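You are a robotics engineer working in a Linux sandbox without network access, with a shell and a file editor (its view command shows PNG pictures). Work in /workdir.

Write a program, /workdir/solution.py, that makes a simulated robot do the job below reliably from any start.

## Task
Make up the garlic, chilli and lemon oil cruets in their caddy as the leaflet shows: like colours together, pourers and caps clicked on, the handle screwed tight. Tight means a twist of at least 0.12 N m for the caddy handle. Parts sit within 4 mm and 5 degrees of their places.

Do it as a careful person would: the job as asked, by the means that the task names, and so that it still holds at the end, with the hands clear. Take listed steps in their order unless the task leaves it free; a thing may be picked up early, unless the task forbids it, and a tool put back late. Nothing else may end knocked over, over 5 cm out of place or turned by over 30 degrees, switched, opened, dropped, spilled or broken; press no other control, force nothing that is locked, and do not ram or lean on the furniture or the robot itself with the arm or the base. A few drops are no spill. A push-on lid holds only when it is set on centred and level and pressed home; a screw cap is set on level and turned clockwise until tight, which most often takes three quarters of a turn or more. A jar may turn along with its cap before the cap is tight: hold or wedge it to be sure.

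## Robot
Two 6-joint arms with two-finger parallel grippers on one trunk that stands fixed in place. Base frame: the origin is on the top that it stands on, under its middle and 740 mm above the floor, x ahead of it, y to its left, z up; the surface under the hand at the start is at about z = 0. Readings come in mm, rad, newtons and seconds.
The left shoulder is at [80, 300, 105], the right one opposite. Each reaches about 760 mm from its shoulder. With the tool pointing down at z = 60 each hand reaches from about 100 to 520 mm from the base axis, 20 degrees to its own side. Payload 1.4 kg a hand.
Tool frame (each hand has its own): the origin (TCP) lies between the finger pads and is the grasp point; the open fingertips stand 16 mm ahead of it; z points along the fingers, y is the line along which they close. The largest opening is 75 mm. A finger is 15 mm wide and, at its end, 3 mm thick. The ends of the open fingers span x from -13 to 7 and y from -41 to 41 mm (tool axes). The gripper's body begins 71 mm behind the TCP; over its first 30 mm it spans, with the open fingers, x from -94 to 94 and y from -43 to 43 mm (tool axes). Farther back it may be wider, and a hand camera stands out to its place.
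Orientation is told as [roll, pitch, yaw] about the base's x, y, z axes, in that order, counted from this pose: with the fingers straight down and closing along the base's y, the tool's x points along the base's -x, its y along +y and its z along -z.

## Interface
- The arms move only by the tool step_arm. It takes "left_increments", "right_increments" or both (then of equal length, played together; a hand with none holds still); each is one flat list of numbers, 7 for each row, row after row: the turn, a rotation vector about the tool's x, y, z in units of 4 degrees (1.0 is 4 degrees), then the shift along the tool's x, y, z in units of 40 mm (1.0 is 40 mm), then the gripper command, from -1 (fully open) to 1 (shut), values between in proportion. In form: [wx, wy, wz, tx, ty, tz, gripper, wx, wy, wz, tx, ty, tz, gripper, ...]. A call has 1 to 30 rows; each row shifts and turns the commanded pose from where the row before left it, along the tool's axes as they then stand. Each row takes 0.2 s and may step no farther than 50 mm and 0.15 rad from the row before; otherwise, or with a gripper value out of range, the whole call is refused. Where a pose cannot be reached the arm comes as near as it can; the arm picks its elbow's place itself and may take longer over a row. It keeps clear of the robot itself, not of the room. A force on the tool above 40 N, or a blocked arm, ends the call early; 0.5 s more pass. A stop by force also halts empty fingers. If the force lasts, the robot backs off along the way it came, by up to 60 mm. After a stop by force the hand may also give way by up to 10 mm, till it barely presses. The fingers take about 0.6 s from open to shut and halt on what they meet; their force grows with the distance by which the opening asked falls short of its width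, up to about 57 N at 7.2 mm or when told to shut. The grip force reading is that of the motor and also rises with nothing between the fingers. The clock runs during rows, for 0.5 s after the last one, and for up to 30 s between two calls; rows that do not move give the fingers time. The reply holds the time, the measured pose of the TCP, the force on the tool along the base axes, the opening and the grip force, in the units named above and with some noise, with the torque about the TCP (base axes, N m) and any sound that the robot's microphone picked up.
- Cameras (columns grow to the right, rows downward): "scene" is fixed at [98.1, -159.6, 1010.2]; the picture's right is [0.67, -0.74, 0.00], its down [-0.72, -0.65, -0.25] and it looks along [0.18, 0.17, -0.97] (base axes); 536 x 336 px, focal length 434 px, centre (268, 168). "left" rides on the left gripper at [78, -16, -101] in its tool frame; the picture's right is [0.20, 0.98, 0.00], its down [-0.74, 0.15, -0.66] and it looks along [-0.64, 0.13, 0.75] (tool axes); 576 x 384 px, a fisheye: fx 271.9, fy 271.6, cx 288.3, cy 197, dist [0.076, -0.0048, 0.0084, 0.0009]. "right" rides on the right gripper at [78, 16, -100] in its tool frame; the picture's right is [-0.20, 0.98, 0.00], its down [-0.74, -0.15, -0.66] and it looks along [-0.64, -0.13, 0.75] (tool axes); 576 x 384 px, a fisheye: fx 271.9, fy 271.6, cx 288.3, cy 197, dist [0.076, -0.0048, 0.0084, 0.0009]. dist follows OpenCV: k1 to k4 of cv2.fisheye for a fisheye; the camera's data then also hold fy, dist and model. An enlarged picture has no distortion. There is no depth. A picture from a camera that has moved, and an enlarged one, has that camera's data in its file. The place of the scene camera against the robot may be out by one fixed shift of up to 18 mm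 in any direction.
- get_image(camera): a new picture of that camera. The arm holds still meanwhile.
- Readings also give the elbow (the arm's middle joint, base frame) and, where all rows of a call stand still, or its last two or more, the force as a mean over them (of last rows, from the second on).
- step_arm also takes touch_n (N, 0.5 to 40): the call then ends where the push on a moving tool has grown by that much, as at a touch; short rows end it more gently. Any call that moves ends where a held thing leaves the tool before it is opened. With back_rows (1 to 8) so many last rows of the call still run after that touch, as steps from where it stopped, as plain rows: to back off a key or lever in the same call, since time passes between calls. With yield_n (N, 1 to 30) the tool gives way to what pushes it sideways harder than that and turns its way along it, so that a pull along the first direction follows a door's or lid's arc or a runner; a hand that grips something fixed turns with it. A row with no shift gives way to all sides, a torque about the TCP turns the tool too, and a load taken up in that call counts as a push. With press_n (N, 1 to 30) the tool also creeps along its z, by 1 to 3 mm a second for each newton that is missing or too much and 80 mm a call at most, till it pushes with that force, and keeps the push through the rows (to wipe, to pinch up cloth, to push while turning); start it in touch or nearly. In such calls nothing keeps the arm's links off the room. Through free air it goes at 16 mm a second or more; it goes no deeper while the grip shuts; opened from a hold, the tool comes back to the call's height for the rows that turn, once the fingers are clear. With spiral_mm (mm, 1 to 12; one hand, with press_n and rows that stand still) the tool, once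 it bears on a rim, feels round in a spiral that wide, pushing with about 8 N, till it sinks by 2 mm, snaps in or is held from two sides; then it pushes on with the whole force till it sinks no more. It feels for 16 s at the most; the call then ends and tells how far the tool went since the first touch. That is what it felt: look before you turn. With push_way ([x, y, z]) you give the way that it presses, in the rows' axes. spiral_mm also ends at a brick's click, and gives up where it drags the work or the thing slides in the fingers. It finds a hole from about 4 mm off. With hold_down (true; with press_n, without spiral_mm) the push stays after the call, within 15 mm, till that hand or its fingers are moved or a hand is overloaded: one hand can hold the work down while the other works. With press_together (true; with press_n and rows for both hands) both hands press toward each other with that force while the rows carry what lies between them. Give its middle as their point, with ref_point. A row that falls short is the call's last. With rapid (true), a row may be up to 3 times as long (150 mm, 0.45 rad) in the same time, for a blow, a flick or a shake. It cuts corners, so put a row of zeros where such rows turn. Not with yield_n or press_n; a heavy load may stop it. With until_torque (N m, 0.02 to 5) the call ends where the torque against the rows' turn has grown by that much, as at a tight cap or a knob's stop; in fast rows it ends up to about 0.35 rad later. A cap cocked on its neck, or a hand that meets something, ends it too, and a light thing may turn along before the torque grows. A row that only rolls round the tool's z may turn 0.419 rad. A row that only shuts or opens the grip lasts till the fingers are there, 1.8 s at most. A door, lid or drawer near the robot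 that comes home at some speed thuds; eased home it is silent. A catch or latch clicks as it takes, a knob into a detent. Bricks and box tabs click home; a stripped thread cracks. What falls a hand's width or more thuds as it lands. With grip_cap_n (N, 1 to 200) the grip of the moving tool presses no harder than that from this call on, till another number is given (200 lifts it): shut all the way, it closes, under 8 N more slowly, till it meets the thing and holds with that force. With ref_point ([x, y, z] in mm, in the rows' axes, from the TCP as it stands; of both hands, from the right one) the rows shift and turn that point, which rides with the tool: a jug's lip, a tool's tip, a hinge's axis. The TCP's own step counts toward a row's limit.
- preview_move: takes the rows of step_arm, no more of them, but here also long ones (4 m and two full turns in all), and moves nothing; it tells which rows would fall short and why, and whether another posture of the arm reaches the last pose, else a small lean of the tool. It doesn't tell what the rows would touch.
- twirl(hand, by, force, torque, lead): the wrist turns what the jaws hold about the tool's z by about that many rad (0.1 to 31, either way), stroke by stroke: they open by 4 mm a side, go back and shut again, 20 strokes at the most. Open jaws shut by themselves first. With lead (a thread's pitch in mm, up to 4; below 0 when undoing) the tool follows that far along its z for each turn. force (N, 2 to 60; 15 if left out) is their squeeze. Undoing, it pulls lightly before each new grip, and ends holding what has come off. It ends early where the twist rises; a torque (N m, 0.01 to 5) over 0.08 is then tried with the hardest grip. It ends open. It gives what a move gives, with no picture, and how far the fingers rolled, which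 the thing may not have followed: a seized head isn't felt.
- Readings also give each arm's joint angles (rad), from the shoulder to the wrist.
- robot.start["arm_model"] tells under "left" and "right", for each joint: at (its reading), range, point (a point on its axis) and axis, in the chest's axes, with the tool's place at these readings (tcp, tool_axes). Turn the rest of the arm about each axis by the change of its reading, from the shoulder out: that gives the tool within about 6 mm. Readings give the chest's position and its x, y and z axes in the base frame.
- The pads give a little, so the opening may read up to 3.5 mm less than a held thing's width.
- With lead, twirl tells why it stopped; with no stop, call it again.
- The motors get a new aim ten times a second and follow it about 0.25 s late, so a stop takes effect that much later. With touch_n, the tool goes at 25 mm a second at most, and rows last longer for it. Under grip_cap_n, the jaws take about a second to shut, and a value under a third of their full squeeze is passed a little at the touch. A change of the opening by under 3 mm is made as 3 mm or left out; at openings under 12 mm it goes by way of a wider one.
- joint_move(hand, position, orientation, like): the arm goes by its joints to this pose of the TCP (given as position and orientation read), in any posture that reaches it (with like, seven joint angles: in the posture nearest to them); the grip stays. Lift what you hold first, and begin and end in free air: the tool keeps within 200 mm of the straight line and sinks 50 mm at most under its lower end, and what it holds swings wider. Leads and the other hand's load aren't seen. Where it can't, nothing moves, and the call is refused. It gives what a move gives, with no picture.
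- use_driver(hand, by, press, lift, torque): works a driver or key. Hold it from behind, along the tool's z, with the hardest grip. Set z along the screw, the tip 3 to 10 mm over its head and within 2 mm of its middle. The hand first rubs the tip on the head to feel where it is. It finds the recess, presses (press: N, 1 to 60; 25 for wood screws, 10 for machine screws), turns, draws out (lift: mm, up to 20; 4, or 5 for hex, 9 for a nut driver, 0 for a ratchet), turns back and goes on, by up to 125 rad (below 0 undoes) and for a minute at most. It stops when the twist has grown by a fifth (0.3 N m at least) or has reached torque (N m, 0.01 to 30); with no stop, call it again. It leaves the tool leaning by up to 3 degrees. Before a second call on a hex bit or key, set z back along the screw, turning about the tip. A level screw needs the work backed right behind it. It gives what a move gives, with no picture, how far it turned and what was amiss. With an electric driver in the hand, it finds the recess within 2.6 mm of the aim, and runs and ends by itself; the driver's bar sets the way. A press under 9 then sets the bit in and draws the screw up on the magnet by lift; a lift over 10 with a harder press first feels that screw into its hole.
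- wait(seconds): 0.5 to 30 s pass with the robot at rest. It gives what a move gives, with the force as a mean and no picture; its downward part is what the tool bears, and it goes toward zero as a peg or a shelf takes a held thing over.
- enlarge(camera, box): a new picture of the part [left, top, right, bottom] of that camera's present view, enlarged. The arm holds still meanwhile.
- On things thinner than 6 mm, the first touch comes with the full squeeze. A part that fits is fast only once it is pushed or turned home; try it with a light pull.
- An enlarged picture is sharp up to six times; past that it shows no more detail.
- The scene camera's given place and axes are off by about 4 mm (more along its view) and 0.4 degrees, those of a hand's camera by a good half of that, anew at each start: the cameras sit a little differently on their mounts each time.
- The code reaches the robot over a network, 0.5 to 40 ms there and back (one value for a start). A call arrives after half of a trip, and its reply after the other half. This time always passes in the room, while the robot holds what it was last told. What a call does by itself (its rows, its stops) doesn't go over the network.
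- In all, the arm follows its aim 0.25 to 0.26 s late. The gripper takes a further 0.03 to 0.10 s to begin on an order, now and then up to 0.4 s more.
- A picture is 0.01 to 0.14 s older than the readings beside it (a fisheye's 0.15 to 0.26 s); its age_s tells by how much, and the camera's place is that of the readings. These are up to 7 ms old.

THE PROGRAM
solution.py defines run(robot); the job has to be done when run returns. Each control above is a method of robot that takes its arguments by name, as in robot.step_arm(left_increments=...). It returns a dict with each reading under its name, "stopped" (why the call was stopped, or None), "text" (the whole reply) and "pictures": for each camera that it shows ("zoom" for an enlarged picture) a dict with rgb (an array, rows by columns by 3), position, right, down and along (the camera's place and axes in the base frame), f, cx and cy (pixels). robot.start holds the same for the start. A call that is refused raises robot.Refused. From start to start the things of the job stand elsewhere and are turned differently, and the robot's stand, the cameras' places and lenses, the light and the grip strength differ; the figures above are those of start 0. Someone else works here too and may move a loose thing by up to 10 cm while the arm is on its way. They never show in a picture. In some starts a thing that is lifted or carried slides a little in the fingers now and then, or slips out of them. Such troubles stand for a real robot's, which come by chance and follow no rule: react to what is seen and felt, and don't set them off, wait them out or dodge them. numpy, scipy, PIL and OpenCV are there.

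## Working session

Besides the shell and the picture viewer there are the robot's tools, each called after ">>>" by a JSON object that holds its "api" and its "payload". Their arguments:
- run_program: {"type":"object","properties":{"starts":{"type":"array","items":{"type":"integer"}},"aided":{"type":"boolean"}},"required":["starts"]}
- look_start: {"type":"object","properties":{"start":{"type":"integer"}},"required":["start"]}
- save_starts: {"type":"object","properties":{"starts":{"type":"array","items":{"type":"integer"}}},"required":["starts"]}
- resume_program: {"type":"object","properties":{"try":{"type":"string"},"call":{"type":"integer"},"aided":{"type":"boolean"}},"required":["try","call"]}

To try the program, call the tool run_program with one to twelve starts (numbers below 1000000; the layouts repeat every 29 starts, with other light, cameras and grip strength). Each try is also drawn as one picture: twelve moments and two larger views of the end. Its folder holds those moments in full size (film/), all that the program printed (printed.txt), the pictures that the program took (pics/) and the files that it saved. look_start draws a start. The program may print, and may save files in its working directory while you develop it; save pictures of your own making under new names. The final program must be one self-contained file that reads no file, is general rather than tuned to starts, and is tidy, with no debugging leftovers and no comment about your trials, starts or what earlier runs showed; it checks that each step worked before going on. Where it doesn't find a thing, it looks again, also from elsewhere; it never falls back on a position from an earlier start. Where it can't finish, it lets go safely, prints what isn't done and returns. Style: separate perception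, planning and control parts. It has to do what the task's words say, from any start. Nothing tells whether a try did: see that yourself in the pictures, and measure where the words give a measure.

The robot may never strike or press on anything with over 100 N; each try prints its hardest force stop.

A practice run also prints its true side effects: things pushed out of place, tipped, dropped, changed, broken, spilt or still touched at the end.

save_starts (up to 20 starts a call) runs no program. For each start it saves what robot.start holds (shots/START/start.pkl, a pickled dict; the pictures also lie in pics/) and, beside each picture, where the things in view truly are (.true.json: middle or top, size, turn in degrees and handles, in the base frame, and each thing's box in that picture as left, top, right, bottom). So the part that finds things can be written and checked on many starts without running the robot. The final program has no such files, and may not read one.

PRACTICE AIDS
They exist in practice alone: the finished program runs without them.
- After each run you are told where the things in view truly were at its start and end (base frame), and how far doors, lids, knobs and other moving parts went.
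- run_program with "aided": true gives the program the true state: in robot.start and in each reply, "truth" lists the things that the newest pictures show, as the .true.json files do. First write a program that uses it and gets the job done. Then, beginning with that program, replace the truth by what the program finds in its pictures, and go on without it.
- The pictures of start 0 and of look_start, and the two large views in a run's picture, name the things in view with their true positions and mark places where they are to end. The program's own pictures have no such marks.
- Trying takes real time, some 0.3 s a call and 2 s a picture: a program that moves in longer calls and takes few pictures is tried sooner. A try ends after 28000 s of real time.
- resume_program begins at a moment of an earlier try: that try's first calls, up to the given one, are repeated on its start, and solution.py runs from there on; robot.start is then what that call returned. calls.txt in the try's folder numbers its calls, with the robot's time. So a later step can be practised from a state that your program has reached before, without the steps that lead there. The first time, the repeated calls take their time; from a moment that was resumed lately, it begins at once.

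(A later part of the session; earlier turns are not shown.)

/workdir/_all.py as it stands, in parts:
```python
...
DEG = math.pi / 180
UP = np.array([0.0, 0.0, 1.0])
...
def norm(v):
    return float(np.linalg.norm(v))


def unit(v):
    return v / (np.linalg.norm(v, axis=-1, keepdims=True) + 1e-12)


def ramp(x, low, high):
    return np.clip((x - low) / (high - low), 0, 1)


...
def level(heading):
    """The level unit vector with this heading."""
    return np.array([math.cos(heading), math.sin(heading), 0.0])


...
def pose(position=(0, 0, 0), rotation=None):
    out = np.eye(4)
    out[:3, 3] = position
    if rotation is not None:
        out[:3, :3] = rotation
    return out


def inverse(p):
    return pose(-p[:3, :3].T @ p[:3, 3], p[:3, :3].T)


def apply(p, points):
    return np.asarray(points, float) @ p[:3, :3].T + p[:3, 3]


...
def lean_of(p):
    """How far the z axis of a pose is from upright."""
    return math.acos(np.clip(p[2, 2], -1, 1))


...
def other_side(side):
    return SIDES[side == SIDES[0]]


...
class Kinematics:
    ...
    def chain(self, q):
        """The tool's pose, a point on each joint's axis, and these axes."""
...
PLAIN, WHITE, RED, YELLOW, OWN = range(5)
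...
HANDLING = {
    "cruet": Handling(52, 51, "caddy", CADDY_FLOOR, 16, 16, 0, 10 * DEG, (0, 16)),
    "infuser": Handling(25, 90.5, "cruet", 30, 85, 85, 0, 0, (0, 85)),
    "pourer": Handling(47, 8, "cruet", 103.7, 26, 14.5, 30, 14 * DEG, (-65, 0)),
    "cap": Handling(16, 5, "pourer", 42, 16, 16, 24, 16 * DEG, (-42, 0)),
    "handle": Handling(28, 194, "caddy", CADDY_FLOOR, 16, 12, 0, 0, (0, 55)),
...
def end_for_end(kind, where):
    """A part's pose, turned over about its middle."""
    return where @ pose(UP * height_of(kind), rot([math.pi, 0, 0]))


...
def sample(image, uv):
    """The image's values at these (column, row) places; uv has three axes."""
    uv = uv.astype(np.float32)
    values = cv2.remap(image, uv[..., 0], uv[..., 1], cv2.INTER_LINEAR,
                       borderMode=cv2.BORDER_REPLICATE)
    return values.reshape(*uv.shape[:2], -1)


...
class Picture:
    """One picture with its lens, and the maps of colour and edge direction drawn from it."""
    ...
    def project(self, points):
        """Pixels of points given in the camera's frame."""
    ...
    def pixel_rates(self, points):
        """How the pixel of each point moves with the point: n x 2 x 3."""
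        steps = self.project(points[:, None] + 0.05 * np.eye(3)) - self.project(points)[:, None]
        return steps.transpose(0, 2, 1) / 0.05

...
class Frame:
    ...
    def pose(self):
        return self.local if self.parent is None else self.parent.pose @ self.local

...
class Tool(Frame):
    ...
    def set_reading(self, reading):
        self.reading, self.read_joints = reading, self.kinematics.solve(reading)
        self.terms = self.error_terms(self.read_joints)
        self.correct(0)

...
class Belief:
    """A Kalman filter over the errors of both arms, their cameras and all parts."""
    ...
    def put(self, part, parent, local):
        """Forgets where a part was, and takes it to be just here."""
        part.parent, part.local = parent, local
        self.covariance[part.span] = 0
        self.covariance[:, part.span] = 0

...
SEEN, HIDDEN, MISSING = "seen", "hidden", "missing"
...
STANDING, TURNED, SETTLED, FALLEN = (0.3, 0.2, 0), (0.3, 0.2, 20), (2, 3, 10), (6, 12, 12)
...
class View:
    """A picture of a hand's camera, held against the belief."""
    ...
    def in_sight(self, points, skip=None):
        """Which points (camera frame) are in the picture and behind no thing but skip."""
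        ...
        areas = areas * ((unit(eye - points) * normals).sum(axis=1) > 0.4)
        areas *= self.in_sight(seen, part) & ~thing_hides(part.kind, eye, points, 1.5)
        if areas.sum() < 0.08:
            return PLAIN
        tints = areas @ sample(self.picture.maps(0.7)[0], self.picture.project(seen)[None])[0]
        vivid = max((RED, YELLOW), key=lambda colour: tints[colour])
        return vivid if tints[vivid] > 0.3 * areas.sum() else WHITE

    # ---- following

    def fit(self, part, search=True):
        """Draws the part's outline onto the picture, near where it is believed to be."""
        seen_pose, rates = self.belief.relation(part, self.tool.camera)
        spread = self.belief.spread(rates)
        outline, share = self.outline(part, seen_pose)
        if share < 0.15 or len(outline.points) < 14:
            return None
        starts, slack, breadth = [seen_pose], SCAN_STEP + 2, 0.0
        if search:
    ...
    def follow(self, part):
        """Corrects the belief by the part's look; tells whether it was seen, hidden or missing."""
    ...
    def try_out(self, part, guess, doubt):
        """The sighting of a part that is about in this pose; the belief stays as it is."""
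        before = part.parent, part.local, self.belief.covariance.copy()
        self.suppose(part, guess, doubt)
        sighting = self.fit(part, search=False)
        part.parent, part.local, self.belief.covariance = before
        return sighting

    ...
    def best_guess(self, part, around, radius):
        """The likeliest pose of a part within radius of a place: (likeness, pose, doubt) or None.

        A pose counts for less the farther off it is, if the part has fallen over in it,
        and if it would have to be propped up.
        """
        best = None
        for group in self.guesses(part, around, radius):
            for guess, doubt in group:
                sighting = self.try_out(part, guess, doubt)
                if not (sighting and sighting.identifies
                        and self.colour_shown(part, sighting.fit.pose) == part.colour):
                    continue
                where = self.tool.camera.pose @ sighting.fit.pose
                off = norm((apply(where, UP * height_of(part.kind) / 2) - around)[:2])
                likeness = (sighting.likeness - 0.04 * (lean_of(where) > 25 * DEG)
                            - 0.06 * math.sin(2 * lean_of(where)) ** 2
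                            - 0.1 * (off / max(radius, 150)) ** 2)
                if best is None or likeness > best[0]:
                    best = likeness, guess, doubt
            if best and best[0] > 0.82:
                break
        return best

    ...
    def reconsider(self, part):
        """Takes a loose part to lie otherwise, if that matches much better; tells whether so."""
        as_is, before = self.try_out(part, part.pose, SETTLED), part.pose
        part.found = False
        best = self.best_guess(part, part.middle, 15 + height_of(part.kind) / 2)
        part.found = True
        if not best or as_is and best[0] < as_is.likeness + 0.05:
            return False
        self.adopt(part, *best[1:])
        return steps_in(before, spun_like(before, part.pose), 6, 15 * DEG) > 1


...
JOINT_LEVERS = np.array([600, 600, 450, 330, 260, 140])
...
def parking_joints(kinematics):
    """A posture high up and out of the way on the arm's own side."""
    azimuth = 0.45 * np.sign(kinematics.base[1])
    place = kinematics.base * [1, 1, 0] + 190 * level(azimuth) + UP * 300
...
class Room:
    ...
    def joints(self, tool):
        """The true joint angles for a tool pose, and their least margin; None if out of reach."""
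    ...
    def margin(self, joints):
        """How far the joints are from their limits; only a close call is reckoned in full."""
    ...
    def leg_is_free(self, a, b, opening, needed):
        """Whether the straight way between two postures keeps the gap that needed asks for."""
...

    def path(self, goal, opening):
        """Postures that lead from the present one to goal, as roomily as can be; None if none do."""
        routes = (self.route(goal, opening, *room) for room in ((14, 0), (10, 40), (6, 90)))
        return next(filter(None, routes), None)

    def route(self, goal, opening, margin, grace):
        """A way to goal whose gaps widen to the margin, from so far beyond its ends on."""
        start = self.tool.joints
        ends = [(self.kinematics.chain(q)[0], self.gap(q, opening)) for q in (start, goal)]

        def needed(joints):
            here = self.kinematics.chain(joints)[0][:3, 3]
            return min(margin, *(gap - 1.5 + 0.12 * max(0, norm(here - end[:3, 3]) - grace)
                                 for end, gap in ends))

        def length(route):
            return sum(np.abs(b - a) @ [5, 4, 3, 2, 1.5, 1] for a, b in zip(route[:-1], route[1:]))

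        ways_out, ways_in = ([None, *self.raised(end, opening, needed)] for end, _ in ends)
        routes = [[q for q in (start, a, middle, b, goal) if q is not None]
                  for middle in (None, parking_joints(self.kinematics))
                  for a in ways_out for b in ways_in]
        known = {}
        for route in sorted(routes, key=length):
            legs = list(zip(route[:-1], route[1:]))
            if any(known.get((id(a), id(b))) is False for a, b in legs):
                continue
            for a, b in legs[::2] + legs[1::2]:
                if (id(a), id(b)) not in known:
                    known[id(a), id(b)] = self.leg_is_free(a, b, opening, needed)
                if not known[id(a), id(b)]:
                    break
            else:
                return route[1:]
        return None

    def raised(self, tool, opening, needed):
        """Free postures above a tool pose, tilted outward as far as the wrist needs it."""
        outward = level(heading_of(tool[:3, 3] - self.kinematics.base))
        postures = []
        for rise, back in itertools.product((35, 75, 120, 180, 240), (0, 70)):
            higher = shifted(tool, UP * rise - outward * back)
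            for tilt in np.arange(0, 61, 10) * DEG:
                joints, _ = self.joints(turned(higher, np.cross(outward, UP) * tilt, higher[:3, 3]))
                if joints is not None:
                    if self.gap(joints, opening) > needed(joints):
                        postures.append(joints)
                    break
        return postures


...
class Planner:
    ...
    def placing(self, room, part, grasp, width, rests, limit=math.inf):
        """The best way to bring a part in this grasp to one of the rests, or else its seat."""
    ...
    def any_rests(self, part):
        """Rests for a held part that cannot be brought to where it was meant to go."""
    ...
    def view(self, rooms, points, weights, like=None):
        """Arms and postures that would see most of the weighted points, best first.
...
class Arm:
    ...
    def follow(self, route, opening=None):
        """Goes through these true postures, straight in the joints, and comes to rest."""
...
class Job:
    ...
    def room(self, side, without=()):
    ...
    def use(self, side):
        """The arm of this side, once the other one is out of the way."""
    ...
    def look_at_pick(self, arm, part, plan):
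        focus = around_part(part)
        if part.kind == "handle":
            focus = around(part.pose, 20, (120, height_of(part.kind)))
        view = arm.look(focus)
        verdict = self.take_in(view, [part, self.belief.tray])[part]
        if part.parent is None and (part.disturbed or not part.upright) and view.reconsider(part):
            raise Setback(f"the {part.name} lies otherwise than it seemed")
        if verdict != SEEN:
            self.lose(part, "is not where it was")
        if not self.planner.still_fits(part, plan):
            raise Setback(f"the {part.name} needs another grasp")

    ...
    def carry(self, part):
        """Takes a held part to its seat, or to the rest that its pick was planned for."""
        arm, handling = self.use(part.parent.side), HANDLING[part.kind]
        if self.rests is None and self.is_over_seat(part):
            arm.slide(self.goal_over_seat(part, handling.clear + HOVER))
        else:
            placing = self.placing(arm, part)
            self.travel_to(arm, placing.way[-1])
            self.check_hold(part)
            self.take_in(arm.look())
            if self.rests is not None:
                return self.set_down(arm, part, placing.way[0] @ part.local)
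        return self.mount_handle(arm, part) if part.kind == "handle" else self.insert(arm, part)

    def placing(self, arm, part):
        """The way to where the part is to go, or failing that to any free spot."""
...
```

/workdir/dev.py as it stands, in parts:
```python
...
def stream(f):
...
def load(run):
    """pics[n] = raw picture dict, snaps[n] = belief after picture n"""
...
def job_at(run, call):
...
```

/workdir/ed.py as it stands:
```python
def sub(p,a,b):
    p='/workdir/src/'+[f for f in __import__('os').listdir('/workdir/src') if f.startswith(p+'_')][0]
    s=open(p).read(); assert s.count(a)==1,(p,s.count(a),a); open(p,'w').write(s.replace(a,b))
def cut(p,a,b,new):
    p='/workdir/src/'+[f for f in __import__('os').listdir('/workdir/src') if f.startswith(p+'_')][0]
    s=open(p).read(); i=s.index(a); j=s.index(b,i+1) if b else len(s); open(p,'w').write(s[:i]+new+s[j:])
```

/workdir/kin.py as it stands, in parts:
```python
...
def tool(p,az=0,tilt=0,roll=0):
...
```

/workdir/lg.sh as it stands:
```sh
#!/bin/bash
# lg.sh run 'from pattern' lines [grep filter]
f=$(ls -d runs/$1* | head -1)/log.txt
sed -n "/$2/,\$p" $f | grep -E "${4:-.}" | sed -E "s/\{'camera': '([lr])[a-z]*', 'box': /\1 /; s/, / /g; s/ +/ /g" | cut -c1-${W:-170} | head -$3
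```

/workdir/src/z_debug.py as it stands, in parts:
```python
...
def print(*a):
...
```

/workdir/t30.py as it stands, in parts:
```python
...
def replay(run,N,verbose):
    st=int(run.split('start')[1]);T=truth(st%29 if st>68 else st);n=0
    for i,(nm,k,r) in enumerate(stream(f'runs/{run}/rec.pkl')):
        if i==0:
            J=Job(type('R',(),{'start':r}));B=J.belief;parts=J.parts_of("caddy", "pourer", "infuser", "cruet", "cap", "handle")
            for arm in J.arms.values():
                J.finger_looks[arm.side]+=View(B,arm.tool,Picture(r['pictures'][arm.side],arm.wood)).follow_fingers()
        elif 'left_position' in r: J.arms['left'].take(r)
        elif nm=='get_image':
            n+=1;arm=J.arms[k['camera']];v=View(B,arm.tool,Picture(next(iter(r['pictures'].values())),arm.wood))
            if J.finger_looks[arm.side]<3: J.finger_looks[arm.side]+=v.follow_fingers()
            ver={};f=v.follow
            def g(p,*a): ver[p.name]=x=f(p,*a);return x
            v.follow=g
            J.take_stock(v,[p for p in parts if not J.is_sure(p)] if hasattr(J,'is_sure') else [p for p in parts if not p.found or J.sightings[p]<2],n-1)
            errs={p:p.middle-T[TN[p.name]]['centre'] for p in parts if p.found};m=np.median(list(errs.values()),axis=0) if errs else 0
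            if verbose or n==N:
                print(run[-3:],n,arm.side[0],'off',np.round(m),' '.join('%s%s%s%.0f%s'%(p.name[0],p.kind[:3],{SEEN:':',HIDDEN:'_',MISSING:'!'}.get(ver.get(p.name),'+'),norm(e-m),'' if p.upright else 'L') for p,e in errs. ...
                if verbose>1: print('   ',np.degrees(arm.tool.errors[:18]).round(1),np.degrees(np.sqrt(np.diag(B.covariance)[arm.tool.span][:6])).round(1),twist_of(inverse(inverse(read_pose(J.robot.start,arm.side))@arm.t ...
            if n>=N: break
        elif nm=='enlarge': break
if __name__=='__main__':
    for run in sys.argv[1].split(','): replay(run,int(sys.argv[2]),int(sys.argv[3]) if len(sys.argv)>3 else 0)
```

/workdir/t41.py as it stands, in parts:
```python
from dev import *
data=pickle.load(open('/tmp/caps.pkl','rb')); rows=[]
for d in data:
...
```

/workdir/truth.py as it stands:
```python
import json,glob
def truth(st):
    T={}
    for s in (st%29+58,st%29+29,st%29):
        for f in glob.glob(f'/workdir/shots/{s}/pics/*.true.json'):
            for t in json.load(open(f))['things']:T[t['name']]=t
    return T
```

```bash
cd /workdir && cp -r src src_bak8 && cat > t42.py <<'E'
from dev import *
data=pickle.load(open('/tmp/caps.pkl','rb')); starts={}
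def view_of(d):
    run=d['run']
    if run not in starts: starts[run]=next(stream(f'runs/{run}/rec.pkl'))[2]
    s=d['snap']; B=Belief(starts[run]); tool=B.tools[s['side']]
    tool.set_reading(s['tool']); tool.camera.local=inverse(tool.pose)@s['camera']; tool.opening=s['opening']; B.covariance*=1e-3
    o=B.tools[other_side(s['side'])]; o.set_reading(o.kinematics.chain(parking_joints(o.kinematics))[0])
    for p in B.parts.values():
        if p.name in s['parts']: B.put(p,None,s['parts'][p.name]); p.found=p.known=True
    return View(B,tool,Picture(d['pic'],s['wood'])),next(p for p in B.parts.values() if p.name==d['name'])
def meas(v,part,sp):
    eye=inverse(sp)[:3,3]; z=22 if eye[2]>11 else 0; cos=abs(unit(eye-UP*z)[2])
    rr=np.arange(0,4.9,0.6); an=np.arange(24)*15*DEG
    pts=np.array([[r*level(a)+UP*z for a in an] for r in rr]); seen=apply(sp,pts.reshape(-1,3))
    uv=v.picture.project(seen).reshape(len(rr),24,2)
    b=np.log(sample(cv2.GaussianBlur(v.picture.image,(0,0),2),uv)[...,:2].mean(axis=2)+6)
    return z,cos,v.in_sight(seen,part).mean(),np.median(np.ptp(b[5:],axis=0)),np.median(np.ptp(b,axis=0)),np.percentile(np.ptp(b,axis=0),30),np.percentile(np.ptp(b[4:],axis=0),30)
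if __name__=='__main__':
  out=[]
  for d in data:
    v,part=view_of(d); r=[]
    for g in(part.pose,end_for_end('cap',part.pose)):
        s=v.try_out(part,g,SETTLED)
        r.append(s and (s.likeness,s.identifies,*meas(v,part,s.fit.pose)))
    out.append((d['run'],d['n'],d['name'],lean_of(part.pose)/DEG,r))
  pickle.dump(out,open('/tmp/caps2.pkl','wb'))
E
time python3 t42.py; cat > t43.py <<'E'
import pickle,numpy as np
np.set_printoptions(precision=2,suppress=True,linewidth=200)
out=pickle.load(open('/tmp/caps2.pkl','rb'))
G={}
for run,n,name,lean,r in out:
    if not r[0] or not r[0][1] or r[0][3]<0.3 or r[0][4]<0.8: continue
    real_open=(r[0][2]==0)!=(run=='030_start207' and name=='yellow cap' and n>100)
    for h in r:
        if h and h[1] and h[3]>0.3: G.setdefault((real_open,h[2]==0),[]).append((h[0],*h[5:],run[1:3]+run[9:],n))
for k,v in G.items():
    a=np.array([x[:5] for x in v]); print('real open, taken open',k,len(v)); print(np.percentile(a,[0,5,50,95,100],axis=0).T)
print('side views / margins')
m=[(r[0][0]-(r[1][0] if r[1] else 0),r[0][3],r[0][0],run[1:3]+run[9:],n) for run,n,name,lean,r in out if r[0] and r[0][1] and lean>45]
print([(round(a,2),round(b,2),round(c,2),d,e) for a,b,c,d,e in sorted(m)[:24]].__repr__().replace('np.float64',''))
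E
python3 t43.py
```

```text
real open, taken open (False, False) 132
[[0.47 0.62 0.95 0.98 0.99]
 [0.   0.01 0.04 0.08 0.13]
 [0.   0.02 0.1  0.23 0.35]
 [0.   0.02 0.07 0.16 0.26]
 [0.   0.01 0.03 0.07 0.11]]
real open, taken open (False, True) 111
[[0.62 0.63 0.81 0.88 0.9 ]
 [0.   0.02 0.05 0.09 0.17]
 [0.01 0.03 0.11 0.24 0.34]
 [0.   0.02 0.07 0.21 0.25]
 [0.   0.01 0.04 0.08 0.12]]
real open, taken open (True, True) 12
[[0.6  0.61 0.82 0.95 0.95]
 [0.26 0.35 0.6  0.99 1.08]
 [0.31 0.52 0.97 1.26 1.36]
 [0.14 0.36 0.84 1.15 1.21]
 [0.13 0.3  0.6  0.91 0.91]]
real open, taken open (True, False) 12
[[0.58 0.59 0.68 0.97 0.97]
 [0.11 0.12 0.25 0.45 0.5 ]
 [0.32 0.34 0.67 0.97 1.  ]
 [0.15 0.24 0.55 0.7  0.74]
 [0.11 0.12 0.22 0.4  0.5 ]]
side views / margins
[((-0.14), (0.01), (0.81), '245', 109), ((-0.1), (0.98), (0.65), '30217', 112), ((-0.03), (0.93), (0.58), '30207', 106), ((-0.02), (0.92), (0.6), '30210', 105), ((-0.01), (0.87), (0.95), '30210', 108), ((0.0), (0.86), (0.83), '30210', 104), ((0.01), (0.84), (0.52), '30205', 119), ((0.01), (0.86), (0.97), '30207', 105), ((0.02), (0.86), (0.65), '30226', 121), ((0.03), (0.87), (0.74), '30205', 123), ((0.03), (0.9), (0.69), '28141', 100), ((0.04), (0.97), (0.66), '28141', 131), ((0.04), (0.98), (0.83), '2430', 111), ((0.05), (0.97), (0.86), '30217', 111), ((0.06), (0.97), (0.85), '28141', 130), ((0.06), (0.88), (0.95), '2430', 109), ((0.06), (0.21), (0.85), '245', 113), ((0.07), (0.94), (0.92), '2430', 110), ((0.07), (0.7), (0.95), '30205', 121), ((0.07), (0.92), (0.92), '30217', 110), ((0.07), (0.91), (0.93), '28141', 129), ((0.08), (0.78), (0.91), '30205', 118), ((0.09), (0.01), (0.57), '30217', 96), ((0.09), (0.19), (0.86), '245', 112)]
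real	0m50.888s
user	0m47.516s
sys	0m1.201s
```

```bash
cd /workdir && cat > t44.py <<'E'
exec(open('t42.py').read().split("if __name__")[0])
def meas(v,part,sp):
    eye=inverse(sp)[:3,3]; z=22 if eye[2]>11 else 0; cos=abs(unit(eye-UP*z)[2])
    pts=np.array([[r*level(a)+UP*z for a in np.arange(0,360,4)*DEG] for r in np.arange(2.4,4.9,0.6)]); seen=apply(sp,pts.reshape(-1,3))
    b=np.log(sample(v.picture.image,v.picture.project(seen)[None]).reshape(5,10,-1).mean(axis=2)+6)
    return z,cos,v.in_sight(seen,part).mean(),np.percentile(np.ptp(b,axis=0),30),np.percentile(np.ptp(b,axis=0),50),np.median(b[-1]-b[:3].min(axis=0)),norm(v.picture.pixel_rates(seen[:1]))/2**.5
out=[]
for d in data:
    v,part=view_of(d); r=[]
    for g in(part.pose,end_for_end('cap',part.pose)):
        s=v.try_out(part,g,SETTLED)
        r.append(s and (s.likeness,s.identifies,*meas(v,part,s.fit.pose)))
    out.append((d['run'],d['n'],d['name'],lean_of(part.pose)/DEG,r))
pickle.dump(out,open('/tmp/caps2.pkl','wb'))
E
python3 t44.py; sed -i 's/^print(.side views.*/for k in((True,True),(True,False)): print([(round(float(x[1]),2),round(float(x[3]),2),x[5],x[6]) for x in G[k]])\nraise SystemExit/' t43.py; python3 t43.py
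```

```text
real open, taken open (False, False) 132
[[ 0.47  0.62  0.95  0.98  0.99]
 [ 0.    0.01  0.03  0.07  0.11]
 [ 0.01  0.02  0.05  0.1   0.15]
 [-0.06 -0.01  0.01  0.07  0.13]
 [ 4.87  8.13  9.29 10.45 10.75]]
real open, taken open (False, True) 111
[[ 0.62  0.63  0.81  0.88  0.9 ]
 [ 0.    0.02  0.04  0.09  0.12]
 [ 0.01  0.03  0.07  0.12  0.17]
 [-0.08 -0.06 -0.    0.08  0.1 ]
 [ 4.84  8.09  9.17 10.31 10.53]]
real open, taken open (True, True) 12
[[ 0.6   0.61  0.82  0.95  0.95]
 [ 0.36  0.42  0.65  0.91  0.92]
 [ 0.37  0.46  0.75  1.08  1.18]
 [ 0.08  0.26  0.75  1.08  1.18]
 [ 6.63  7.06  8.81  9.97 10.01]]
real open, taken open (True, False) 12
[[ 0.58  0.59  0.68  0.97  0.97]
 [ 0.11  0.12  0.23  0.4   0.48]
 [ 0.17  0.19  0.32  0.46  0.54]
 [-0.01  0.02  0.22  0.36  0.38]
 [ 6.63  7.08  8.8  10.17 10.22]]
[(0.62, 0.66, '2430', 101), (0.64, 0.74, '2430', 102), (0.64, 0.75, '2430', 103), (0.82, 0.86, '30207', 105), (0.48, 0.58, '30207', 106), (0.36, 0.08, '30207', 109), (0.9, 1.18, '30207', 111), (0.7, 0.99, '30207', 112), (0.92, 0.97, '30207', 166), (0.66, 0.65, '30210', 104), (0.47, 0.4, '30210', 105), (0.76, 0.83, '30210', 108)]
[(0.11, -0.01, '2430', 101), (0.13, 0.04, '2430', 102), (0.12, 0.16, '2430', 103), (0.48, 0.1, '30207', 105), (0.27, 0.19, '30207', 106), (0.34, 0.1, '30207', 109), (0.23, 0.31, '30207', 111), (0.22, 0.26, '30207', 112), (0.14, 0.38, '30207', 166), (0.21, 0.26, '30210', 104), (0.31, 0.31, '30210', 105), (0.34, 0.34, '30210', 108)]
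```

```bash
cd /workdir && cat > /tmp/e.py <<'E'
from ed import *
sub('d','''    # ---- following

''','''    def bore_shown(self, part, seen_pose):
        """How plainly a cap shows its bore, from -1 to 1; 0 if that should not be in sight."""
        facing = unit(inverse(seen_pose)[:3, 3])[2] < -0.3
        rings = [radius * level(angle) for radius in np.arange(2.4, 4.9, 0.6)
                 for angle in np.arange(0, 360, 4) * DEG]
        seen = apply(seen_pose, rings)
        if (part.kind != "cap" or not facing or self.in_sight(seen, part).mean() < 0.8
                or norm(self.picture.pixel_rates(seen[:1])) < 5):
            return 0.0
        shades = sample(self.picture.image, self.picture.project(seen)[None]).reshape(5, 10, -1)
        contrasts = np.ptp(np.log(shades.mean(axis=2) + 6), axis=0)
        return 2 * ramp(np.percentile(contrasts, 30), 0.14, 0.3) - 1

    def likeness(self, part, sighting):
        """Seen end on, the two ends of a cap differ by little but its bore."""
        return sighting.likeness + 0.2 * self.bore_shown(part, sighting.fit.pose)

    # ---- following

''')
sub('d','likeness = (sighting.likeness - 0.04','likeness = (self.likeness(part, sighting) - 0.04')
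sub('d','best[0] < as_is.likeness + 0.05','best[0] < self.likeness(part, as_is) + 0.05')
sub('g','''        if part.parent is None and (part.disturbed or not part.upright) and view.reconsider(part):
''','''        unsure = part.disturbed or part.rested or not part.upright
        if part.parent is None and unsure and view.reconsider(part):
''')
sub('g','''        arm, handling = self.use(part.parent.side), HANDLING[part.kind]
        if self.rests is None and self.is''','''        arm, handling = self.use(part.parent.side), HANDLING[part.kind]
        if self.rests is None and handling.push and self.misfits > 3:
            self.rests = self.planner.any_rests(part)
        if self.rests is None and self.is''')
sub('g','''        """Takes a held part to its seat, or to the rest that its pick was planned for."""''','''        """Takes a held part to its seat, or to the rest that its pick was planned for.

        One that will not go on, try after try, is put down to be looked at and taken anew.
        """''')
E
python3 /tmp/e.py; cat t38.py; cat > t45.py <<'E'
exec(open('t42.py').read().split("if __name__")[0])
for d in data:
    if d['name']!='yellow cap': continue
    v,part=view_of(d); was=part.pose; part.disturbed=False
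    if v.follow(part)!=SEEN: continue
    r=v.reconsider(part)
    if r or (d['run']=='030_start207' and d['n']>100): print(d['run'],d['n'],r,'lean %.0f -> %.0f'%(lean_of(was)/DEG,lean_of(part.pose)/DEG),'dot %.2f'%(was[:3,2]@part.pose[:3,2]),flush=True)
E
time python3 t45.py
```

```text
exec(open('dev.py').read())
J=job_at('030_start217',453);B=J.belief;p=B.part('cap',YELLOW);arm=J.arms['right']
pl=J.placing(arm,p);room=J.room('right');q,_=room.joints(pl.way[-1])
print(np.degrees(arm.tool.joints),np.degrees(q),pl.way[-1][:3,3],room.gap(arm.tool.joints,14),room.gap(q,14))
for s in np.linspace(0,1,11):
    x=arm.tool.joints+s*(q-arm.tool.joints);print(room.kinematics.chain(x)[0][:3,3],round(room.gap(x,14),1))
for name,x in(('start',arm.tool.joints),('goal',q)):
    for y in room.raised(room.kinematics.chain(x)[0],14,lambda j:6):
        print(name,np.degrees(y),room.kinematics.chain(y)[0][:3,3],[round(room.gap(x+s*(y-x),14)) for s in np.linspace(0,1,9)])
024_start5 109 True lean 89 -> 89 dot -1.00
028_start141 131 True lean 90 -> 84 dot 0.97
030_start207 105 True lean 90 -> 91 dot -1.00
030_start207 106 False lean 90 -> 90 dot 1.00
030_start207 107 False lean 90 -> 90 dot 1.00
030_start207 109 True lean 0 -> 179 dot -1.00
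030_start207 111 True lean 0 -> 178 dot -1.00
030_start207 112 True lean 0 -> 178 dot -1.00
030_start207 113 True lean 0 -> 178 dot -1.00
030_start207 166 True lean 0 -> 179 dot -1.00
real	2m2.617s
user	1m56.927s
sys	0m0.873s
```

```bash
cd /workdir && cat > /tmp/e.py <<'E'
from ed import *
cut('e','    def path(self, goal, opening):','    def raised(self','''    def path(self, goal, opening):
        """Postures that lead from the present one to goal, as roomily as can be; None if none do."""
        ways = [(14, 0, self.raised), (10, 40, self.raised), (6, 90, self.raised),
                (6, 90, self.roomier)]
        return next(filter(None, (self.route(goal, opening, *way) for way in ways)), None)

    def route(self, goal, opening, margin, grace, stops_near):
        """A way to goal whose gaps widen to the margin, from so far beyond its ends on."""
        start = self.tool.joints
        ends = [(self.kinematics.chain(q)[0][:3, 3], self.gap(q, opening)) for q in (start, goal)]

        def needed(joints):
            here = self.kinematics.chain(joints)[0][:3, 3]
            return min(margin, *(gap - 1.5 + 0.12 * max(0, norm(here - end) - grace)
                                 for end, gap in ends))

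        def length(route):
            return sum(np.abs(b - a) @ [5, 4, 3, 2, 1.5, 1] for a, b in zip(route[:-1], route[1:]))

        ways_out, ways_in = ([None, *stops_near(end, opening, needed)] for end in (start, goal))
        routes = [[q for q in (start, a, middle, b, goal) if q is not None]
                  for middle in (None, parking_joints(self.kinematics))
                  for a in ways_out for b in ways_in]
        known = {}
        for route in sorted(routes, key=length):
            legs = list(zip(route[:-1], route[1:]))
            if any(known.get((id(a), id(b))) is False for a, b in legs):
                continue
            for a, b in legs[::2] + legs[1::2]:
                if (id(a), id(b)) not in known:
                    known[id(a), id(b)] = self.leg_is_free(a, b, opening, needed)
                if not known[id(a), id(b)]:
                    break
            else:
                return route[1:]
        return None

    def roomier(self, joints, opening, needed):
        """The roomiest of many postures, drawn at random, that a free way leads to from here."""
        draw = np.random.default_rng(0).normal
        near = [joints + draw(size=6) * reach / JOINT_LEVERS for reach in np.linspace(20, 150, 600)]
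        near = sorted((q for q in near if self.margin(q) > self.JOINT_MARGIN),
                      key=lambda q: -self.gap(q, opening))
        return itertools.islice(
            (q for q in near if self.leg_is_free(joints, q, opening, needed)), 12)

''')
sub('e','''    def raised(self, tool, opening, needed):
        """Free postures above a tool pose, tilted outward as far as the wrist needs it."""
        outward''','''    def raised(self, start, opening, needed):
        """Free postures above this one, tilted outward as far as the wrist needs it."""
        tool = self.kinematics.chain(start)[0]
        outward''')
E
python3 /tmp/e.py; cat > t38.py <<'E'
exec(open('dev.py').read())
J=job_at('030_start217',453);B=J.belief;p=B.part('cap',YELLOW);arm=J.arms['right']
pl=J.placing(arm,p);room=J.room('right');q,_=room.joints(pl.way[-1])
print(np.degrees(arm.tool.joints),np.degrees(q),pl.way[-1][:3,3],room.gap(arm.tool.joints,14),room.gap(q,14))
t=time.time();r=room.path(q,14);print(time.time()-t)
a=arm.tool.joints
for b in r:
    print(np.degrees(b),room.kinematics.chain(b)[0][:3,3],[round(room.gap(a+s*(b-a),14)) for s in np.linspace(0,1,19)]);a=b
E
python3 t38.py
```

```text
[ 15.35 -44.47 156.08  30.45  62.35 -31.38] [ 64.52   8.22 121.81  70.56 117.29 -50.64] [ 235.85 -178.53   71.35] 2.164442559201433 46.81695244368526
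3.2034528255462646
[ 17.23 -43.27 135.73  33.8   66.79 -37.37] [ 293.45 -184.7   177.97] [2, 4, 6, 8, 11, 14, 17, 20, 24, 28, 32, 36, 40, 45, 49, 54, 59, 62, 62]
[ 64.52   8.22 121.81  70.56 117.29 -50.64] [ 235.85 -178.53   71.35] [62, 62, 62, 62, 62, 62, 62, 62, 62, 57, 51, 47, 43, 41, 40, 41, 42, 44, 47]
```

```bash
cd /workdir && W=200 ./lg.sh 030_start212 'make_up ..yellow cap' 75 'step|PLAN|PRINT|==' 
```

```text
== make_up ['yellow cap'] cpu 82
== pick ['yellow cap'] cpu 82
PLAN yellow cap ('right' 'cost 5.2 tilt 90 open 38' 'gap' 3.0 'w' 22 (8 'lean 90'))
#414 step l n=23 t=590.8 p=[236.2 386.0 304.8] F=[0.07 -0.58 -1.23] M=[-0.02 0.01 0.0] w=28.3 
#415 step r n=18 t=595.1 p=[187.1 -175.8 68.6] F=[1.12 0.19 1.13] M=[0.0 0.05 0.01] w=37.8 
#418 step r n=3 t=596.8 p=[188.2 -176.9 43.6] F=[-0.2 0.7 -0.1] M=[0.03 0.02 -0.03] w=37.8 
#420 step r n=3 t=598.7 p=[188.6 -178.4 26.4] F=[-0.3 -0.1 0.0] M=[-0.01 0.01 -0.01] w=37.8 {'touch_n': 12} stopped in row 3 (right hand): the force on the tool changed by as much as was asked; the co
#421 step r n=5 t=600.3 p=[188.3 -179.4 66.9] F=[0.7 -0.2 0.0] M=[0.0 0.0 0.01] w=37.8 
PRINT #421 Trying again: the right hand was stopped: stopped in row 3 (right hand): the force on the tool changed by as much as was asked; the commanded pose now lies on the row's line as far along as
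== pick ['yellow cap'] cpu 125
PLAN yellow cap ('right' 'cost 11.7 tilt 60 open 27' 'gap' 0 'w' 16 (4 'lean 0'))
#422 step r n=11 t=633.0 p=[128.9 -64.5 206.9] F=[0.76 -0.83 -0.99] M=[0.02 0.03 -0.01] w=74.8 
#424 step r n=9 t=636.4 p=[88.2 -90.3 178.2] F=[-0.27 1.08 1.09] M=[0.0 0.02 0.02] w=74.8 
#426 step r n=9 t=639.7 p=[109.1 -83.0 157.8] F=[0.83 -0.62 -0.11] M=[-0.01 0.03 0.01] w=74.8 
#428 step r n=7 t=642.5 p=[121.2 -80.9 137.4] F=[0.56 -1.2 -1.11] M=[0.02 0.03 0.0] w=74.8 
#430 step r n=27 t=649.9 p=[182.0 -170.9 68.1] F=[-0.67 0.0 0.17] M=[0.02 0.03 -0.01] w=27.1 
#433 step r n=2 t=651.3 p=[181.0 -172.9 67.2] F=[0.6 1.1 -0.6] M=[-0.04 0.02 0.01] w=27.1 
#434 step r n=4 t=652.7 p=[180.0 -171.6 39.4] F=[1.4 1.3 0.1] M=[0.02 -0.01 0.0] w=27.1 
#436 step r n=3 t=654.6 p=[179.7 -170.9 21.6] F=[-0.9 1.9 2.0] M=[0.01 0.0 -0.02] w=27.3 {'touch_n': 12} 
#437 step r n=2 t=655.6 p=[179.7 -170.9 21.4] F=[-1.5 0.9 4.9] M=[0.03 0.01 -0.03] w=27.3 
#438 step r n=2 t=656.5 p=[179.5 -170.5 21.3] F=[-0.4 1.1 6.5] M=[0.04 0.08 -0.02] w=27.3 
#439 step r n=2 t=657.4 p=[179.4 -170.5 21.2] F=[-0.7 0.0 6.8] M=[0.04 0.08 -0.04] w=27.1 
#440 step r n=2 t=658.4 p=[179.5 -170.1 20.9] F=[-0.6 2.2 8.0] M=[-0.01 0.12 -0.05] w=27.1 
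#442 step r n=2 t=659.7 p=[179.5 -169.8 20.4] F=[-1.0 3.7 9.5] M=[0.01 0.11 -0.04] w=27.1 
#443 step r n=2 t=660.6 p=[179.3 -169.4 20.2] F=[-1.1 3.1 9.9] M=[0.0 0.15 -0.08] w=27.1 
#444 step r n=2 t=661.5 p=[179.0 -169.1 20.1] F=[-1.1 2.3 10.1] M=[0.0 0.14 -0.07] w=27.1 
#445 step r n=2 t=662.5 p=[179.1 -169.1 19.8] F=[-1.5 4.9 10.7] M=[-0.06 0.15 -0.03] w=27.1 
== close_on ['' 'yellow cap'] cpu 178
#446 step r n=3 t=668.4 p=[181.8 -169.5 20.4] F=[-0.47 3.35 10.89] M=[0.01 0.1 -0.39] w=17.6 
#447 step r n=3 t=669.7 p=[183.6 -168.6 20.2] F=[-0.77 3.02 10.54] M=[0.02 0.06 -0.04] w=29.2 
#448 step r n=4 t=671.1 p=[178.1 -167.5 42.1] F=[-1.0 -3.0 -0.2] M=[0.04 -0.05 0.03] w=29.5 
PRINT #448 Trying again: the fingers did not close on the yellow cap
== pick ['yellow cap'] cpu 178
PLAN yellow cap ('right' 'cost 11.8 tilt 55 open 32' 'gap' 0 'w' 16 (4 'lean 0'))
#449 step r n=6 t=702.8 p=[176.4 -169.6 61.6] F=[0.31 -1.36 -0.43] M=[0.0 0.0 -0.02] w=32.5 
#452 step r n=2 t=704.2 p=[181.1 -170.9 62.1] F=[-0.1 -0.7 -0.5] M=[0.01 0.01 0.0] w=32.5 
#453 step r n=3 t=705.3 p=[180.7 -169.8 41.0] F=[-1.0 0.5 0.3] M=[0.0 -0.01 0.0] w=32.5 
#455 step r n=3 t=707.2 p=[181.4 -169.8 22.0] F=[-0.7 0.9 4.1] M=[0.11 0.11 -0.06] w=32.4 {'touch_n': 12} 
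#456 step r n=2 t=708.2 p=[181.5 -169.9 21.9] F=[-2.3 2.5 4.4] M=[0.02 0.06 -0.04] w=32.5 
#457 step r n=2 t=709.1 p=[181.4 -169.8 21.9] F=[-1.4 2.4 3.8] M=[0.02 0.12 -0.08] w=32.5 
#458 step r n=2 t=710.0 p=[181.3 -169.8 21.9] F=[-1.7 1.9 5.6] M=[0.03 0.13 -0.06] w=32.4 
#459 step r n=2 t=711.0 p=[181.4 -169.8 21.8] F=[-1.9 3.7 6.3] M=[-0.02 0.09 -0.06] w=32.5 
#461 step r n=2 t=712.2 p=[181.4 -169.7 21.7] F=[-2.9 5.4 5.9] M=[-0.04 0.11 -0.05] w=32.5 
#462 step r n=2 t=713.2 p=[181.4 -169.7 21.6] F=[-3.3 4.2 7.9] M=[-0.02 0.13 -0.04] w=32.5 
#463 step r n=2 t=714.1 p=[181.1 -169.6 21.6] F=[-2.2 3.6 7.3] M=[0.01 0.2 -0.1] w=32.4 
#464 step r n=2 t=715.0 p=[181.3 -169.7 21.3] F=[-2.1 5.2 10.9] M=[0.03 0.21 -0.09] w=32.4 
== close_on ['' 'yellow cap'] cpu 224
#465 step r n=3 t=721.0 p=[182.4 -171.7 20.6] F=[-1.14 3.51 7.95] M=[-0.02 0.17 -0.24] w=17.7 
#466 step r n=3 t=722.3 p=[184.0 -172.0 21.1] F=[-0.78 1.25 8.81] M=[0.85 0.33 0.04] w=29.4 
#467 step r n=4 t=723.6 p=[183.2 -174.3 48.0] F=[0.0 -0.4 0.3] M=[0.01 -0.02 0.04] w=29.7 
PRINT #467 Trying again: the fingers did not close on the yellow cap
== pick ['yellow cap'] cpu 224
PLAN yellow cap ('right' 'cost 11.8 tilt 55 open 32' 'gap' 0 'w' 16 (4 'lean 0'))
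#468 step r n=5 t=755.1 p=[180.0 -171.3 64.0] F=[0.51 0.37 -1.07] M=[-0.05 -0.02 0.04] w=32.7 
#471 step r n=3 t=756.7 p=[181.1 -170.4 41.2] F=[-0.1 -0.3 0.1] M=[-0.02 0.01 -0.03] w=32.7 
#473 step r n=3 t=758.6 p=[180.9 -169.9 22.0] F=[-0.8 1.1 3.9] M=[0.06 0.04 -0.06] w=32.5 {'touch_n': 12} 
#474 step r n=2 t=759.6 p=[181.1 -170.2 21.9] F=[-1.2 2.3 4.8] M=[0.02 0.08 -0.06] w=32.7 
#475 step r n=2 t=760.5 p=[181.1 -170.3 21.8] F=[-1.8 3.6 5.2] M=[0.03 0.11 -0.04] w=32.7 
#476 step r n=2 t=761.4 p=[181.1 -170.3 21.7] F=[-2.4 5.0 7.5] M=[0.0 0.13 -0.05] w=32.7 
#477 step r n=2 t=762.4 p=[181.1 -170.3 21.6] F=[-2.5 5.0 8.9] M=[0.03 0.14 -0.09] w=32.7 
#479 step r n=2 t=763.6 p=[180.9 -170.3 21.5] F=[-2.0 6.6 10.2] M=[0.05 0.24 -0.16] w=32.5 
#480 step r n=2 t=764.5 p=[180.9 -170.3 21.2] F=[-4.2 7.6 10.3] M=[0.0 0.24 -0.1] w=32.7 
#481 step r n=2 t=765.4 p=[180.8 -170.2 21.0] F=[-3.4 8.3 13.3] M=[0.05 0.25 -0.21] w=32.5 
#482 step r n=2 t=766.4 p=[180.9 -170.3 20.8] F=[-4.7 8.8 13.3] M=[-0.01 0.22 -0.09] w=32.7 
== close_on ['' 'yellow cap'] cpu 273
#483 step r n=3 t=772.3 p=[182.9 -173.3 20.2] F=[-2.93 6.07 11.11] M=[0.0 0.13 -0.42] w=17.7 
#484 step r n=3 t=773.6 p=[186.8 -173.2 20.7] F=[-1.08 1.92 12.28] M=[1.26 0.46 -0.02] w=29.2 
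#485 step r n=4 t=775.0 p=[184.5 -176.6 44.1] F=[-0.7 -1.5 -1.6] M=[-0.01 -0.06 0.04] w=29.7 
PRINT #485 Trying again: the fingers did not close on the yellow cap
== pick ['yellow cap'] cpu 273
PLAN yellow cap ('right' 'cost 11.6 tilt 55 open 32' 'gap' 0 'w' 16 (4 'lean 0'))
#486 step r n=5 t=806.5 p=[181.6 -173.6 63.1] F=[0.51 0.2 -1.08] M=[-0.01 -0.02 -0.02] w=32.7 
#489 step r n=2 t=807.9 p=[180.5 -173.5 63.7] F=[0.1 -1.4 -0.3] M=[-0.02 0.01 0.02] w=32.7 
#490 step r n=3 t=809.0 p=[181.1 -173.7 40.1] F=[-0.8 -3.1 0.0] M=[0.04 0.04 -0.02] w=32.7 
#492 step r n=3 t=810.9 p=[181.8 -173.1 21.8] F=[-1.2 0.4 2.6] M=[0.06 0.04 -0.06] w=32.7 {'touch_n': 12} 
```

```bash
cd /workdir && grep -h "^#420 " runs/030_start212/log.txt | cut -c1-900; for d in runs/02[3-9]* runs/030*; do echo "$d $(grep -c "touch_n" $d/log.txt) $(grep "touch_n" $d/log.txt | grep -c stopped)"; done | tr '\n' ';'; echo; grep -H "touch_n.*stopped" runs/02[3-9]*/log.txt runs/030*/log.txt | cut -c1-150; grep -h -B12 -A16 "^#420 " runs/030_start212/log.txt | grep -v "^#4.. step" | cut -c1-170
```

```text
#420 step r n=3 t=598.7 p=[188.6, -178.4, 26.4] F=[-0.3, -0.1, 0.0] M=[-0.01, 0.01, -0.01] w=37.8 {'touch_n': 12} stopped in row 3 (right hand): the force on the tool changed by as much as was asked; the commanded pose now lies on the row's line, as far along as the tool got stopped in row 3 (right hand): the force on the tool changed by as much as was asked; the commanded pose now lies on the row's line, as far along as the tool got
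runs/023_start2 8 0;runs/023_start22 11 0;runs/023_start30 4 0;runs/023_start5 1 0;runs/024_start2 15 0;runs/024_start22 6 0;runs/024_start28 15 0;runs/024_start30 17 0;runs/024_start5 16 0;runs/024_start9 11 0;runs/025_start3 0 0;runs/025_start6 0 0;runs/026_start3 13 0;runs/026_start6 14 0;runs/027_start3 0 0;runs/028_start118 35 19;runs/028_start130 20 0;runs/028_start139 4 0;runs/028_start141 17 0;runs/029_start139 0 0;runs/030_start205 17 0;runs/030_start207 13 0;runs/030_start210 17 0;runs/030_start212 26 1;runs/030_start217 13 0;runs/030_start226 17 0;
runs/028_start118/log.txt:#488 step r n=3 t=734.0 p=[166.8, -233.1, 29.8] F=[0.5, 0.4, -0.9] M=[0.02, 0.04, -0.01] w=32.3 {'touch_n': 12} stopped in r
runs/028_start118/log.txt:#497 step r n=3 t=773.0 p=[166.7, -233.4, 29.8] F=[0.0, -0.3, 0.1] M=[0.02, 0.02, 0.02] w=32.0 {'touch_n': 12} stopped in ro
runs/028_start118/log.txt:#507 step r n=3 t=811.9 p=[166.6, -232.8, 29.7] F=[-0.5, -0.7, -0.4] M=[0.0, 0.02, -0.05] w=32.0 {'touch_n': 12} stopped in 
runs/028_start118/log.txt:#517 step r n=3 t=851.2 p=[167.2, -233.0, 29.9] F=[-0.2, -0.4, 0.0] M=[0.0, 0.06, 0.01] w=32.3 {'touch_n': 12} stopped in ro
runs/028_start118/log.txt:#526 step r n=3 t=892.3 p=[167.4, -232.9, 29.5] F=[-0.2, 0.1, 0.6] M=[0.0, 0.07, -0.01] w=31.7 {'touch_n': 12} stopped in ro
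runs/028_start118/log.txt:#557 step r n=3 t=992.7 p=[166.3, -230.1, 29.4] F=[0.4, 0.0, -0.3] M=[0.0, 0.07, 0.0] w=31.7 {'touch_n': 12} stopped in row 
runs/028_start118/log.txt:#567 step r n=3 t=1029.2 p=[167.4, -229.9, 29.3] F=[-0.5, -0.2, 0.3] M=[0.02, 0.08, -0.04] w=32.0 {'touch_n': 12} stopped in
runs/028_start118/log.txt:#595 step r n=3 t=1118.8 p=[165.9, -228.5, 29.3] F=[-1.3, 0.7, -0.1] M=[0.01, 0.06, 0.03] w=32.3 {'touch_n': 12} stopped in 
runs/028_start118/log.txt:#604 step r n=3 t=1158.0 p=[166.3, -228.5, 29.7] F=[-1.4, -0.1, 0.1] M=[0.0, 0.02, 0.01] w=32.3 {'touch_n': 12} stopped in r
runs/028_start118/log.txt:#615 step r n=3 t=1197.8 p=[167.9, -229.7, 29.7] F=[-0.9, -0.8, -0.2] M=[0.06, 0.07, 0.0] w=32.0 {'touch_n': 12} stopped in 
runs/028_start118/log.txt:#624 step r n=3 t=1235.4 p=[166.3, -228.0, 29.5] F=[0.4, 0.3, 0.9] M=[0.0, 0.03, 0.0] w=31.7 {'touch_n': 12} stopped in row 
runs/028_start118/log.txt:#633 step r n=3 t=1274.5 p=[165.8, -228.6, 29.6] F=[0.6, -0.6, 1.4] M=[0.0, 0.09, -0.03] w=32.0 {'touch_n': 12} stopped in r
runs/028_start118/log.txt:#643 step r n=3 t=1315.3 p=[165.5, -227.8, 29.4] F=[0.2, 0.2, 0.7] M=[0.03, 0.07, 0.0] w=32.3 {'touch_n': 12} stopped in row
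runs/028_start118/log.txt:#654 step r n=3 t=1354.9 p=[167.4, -228.4, 29.3] F=[0.4, 0.2, -0.1] M=[-0.01, 0.05, 0.0] w=31.7 {'touch_n': 12} stopped in r
runs/028_start118/log.txt:#663 step r n=3 t=1395.3 p=[165.1, -228.0, 29.6] F=[0.0, -1.3, 1.0] M=[0.02, 0.04, 0.03] w=32.3 {'touch_n': 12} stopped in r
runs/028_start118/log.txt:#693 step r n=3 t=1492.7 p=[165.2, -225.6, 29.4] F=[0.0, -0.6, 1.4] M=[0.04, 0.05, 0.0] w=32.0 {'touch_n': 12} stopped in ro
runs/028_start118/log.txt:#703 step r n=3 t=1535.0 p=[164.2, -225.8, 29.2] F=[-1.3, -0.7, 0.6] M=[0.0, 0.04, -0.01] w=32.3 {'touch_n': 12} stopped in 
runs/028_start118/log.txt:#712 step r n=3 t=1569.6 p=[164.5, -225.5, 29.4] F=[0.4, -0.5, -0.4] M=[0.0, 0.05, 0.0] w=32.3 {'touch_n': 12} stopped in ro
runs/028_start118/log.txt:#721 step r n=3 t=1610.0 p=[165.2, -225.5, 29.5] F=[-0.3, 1.0, -0.2] M=[0.02, 0.04, -0.01] w=32.3 {'touch_n': 12} stopped in
runs/030_start212/log.txt:#420 step r n=3 t=598.7 p=[188.6, -178.4, 26.4] F=[-0.3, -0.1, 0.0] M=[-0.01, 0.01, -0.01] w=37.8 {'touch_n': 12} stopped in
#416 PIC 105 {'camera': 'right'}
     caddy seen m0.77 t1.0 s1 v0.32 b4.9; d [-2.17  0.66 -0.02] at [270.2 151.7  15.4] lean 0.1 
     yellow cruet seen m0.86 t0.9 s1 v0.40 b0.4; d [-0.35 -0.03  0.11] at [298.2 107.5  71.8] lean 0.3 
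     yellow cap seen m0.75 t1.0 s1 v1.00 b1.1; d [ 0.85 -0.83  0.33] at [ 188.4 -186.     8. ] lean 90.0 
     tray missing m0.33 t1.0 s0 v0.64 b0.4; d [0. 0. 0.] at [ 316.2 -107.4    4.7] lean 0.1 
#417 PIC 106 {'camera': 'right', 'box': [220, 60, 330, 170]}
     yellow cap seen m0.83 t1.0 s2 v1.00 b0.2; d [-0.23  0.16  0.03] at [ 188.3 -185.9    8. ] lean 89.9 
    WAY False m0.93 t1.0 s1 v1.00 b0.0; m0.93 t1.0 s1 v1.00 b0.0; m0.77 t0.9 s1 v1.00 b0.0; head 96
#419 PIC 107 {'camera': 'right', 'box': [223, 85, 333, 195]}
     yellow cap seen m0.93 t1.0 s0 v1.00 b1.5; d [-0.14 -0.24  0.22] at [ 188.3 -185.9    8.1] lean 90.0 
    WAY False m0.95 t1.0 s0 v1.00 b0.0; m0.95 t1.0 s0 v1.00 b0.0; m0.77 t0.8 s1 v1.00 b0.0; head 95
PRINT #421 Trying again: the right hand was stopped: stopped in row 3 (right hand): the force on the tool changed by as much as was asked; the commanded pose now lies on 
== pick ['yellow cap'] cpu 125
PLAN yellow cap ('right', 'cost 11.7 tilt 60 open 27', 'gap', 0, 'w', 16, (4, 'lean 0'))
    REACH right yellow cap 5.4
#423 PIC 108 {'camera': 'right'}
     caddy seen m0.74 t0.8 s1 v0.69 b10.5; d [3.09 1.82 6.06] at [270.2 151.7  15.4] lean 0.1 
     red pourer seen m0.89 t0.9 s0 v0.89 b0.7; d [ 0.25 -0.29  0.24] at [219.4 150.1 147.5] lean 0.3 
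     yellow pourer seen m0.78 t0.9 s0 v0.36 b0.5; d [-0.2  -0.32  0.27] at [298.7 107.7 147. ] lean 0.3 
     red cruet seen m0.63 t0.6 s0 v0.78 b0.3; m0.64 t0.6 s0 v0.78 b5.0; d [-0.12 -0.16  0.04] at [218.9 150.   72.1] lean 0.3 
     yellow cruet seen m0.74 t0.7 s0 v0.43 b0.3; d [ 0.    0.02 -0.02] at [298.4 107.6  71.7] lean 0.3 
     red cap seen m0.90 t1.0 s0 v1.00 b0.3; d [-0.15 -0.19  0.31] at [219.6 150.2 171.8] lean 0.3 
     yellow cap seen m0.61 t1.0 s1 v1.00 b0.8; m0.62 t1.0 s0 v1.00 b5.0; d [ 0.57 -0.5   0.47] at [ 188.7 -185.8    8.1] lean 90.0 
     white cruet seen m0.80 t1.2 s0 v0.16 b0.3; d [ 0.05  0.04 -0.15] at [294.7 197.6  71.7] lean 0.2 
     handle seen m0.80 t1.0 s0 v0.71 b1.0; d [ 0.01  0.01 -0.06] at [378.8 435.6 113.7] lean 0.2 
```

```bash
cd /workdir && n=$(grep -h -B12 "^#420 " runs/030_start212/log.txt | grep PIC | tail -1 | awk '{print $3}'); echo $n; python3 mont.py m.png 3 0.6 $(for k in -2 -1 0 5 6 8; do printf "runs/030_start212/ov/%03d.jpg " $((n+k)); done)
```

```text
107
```

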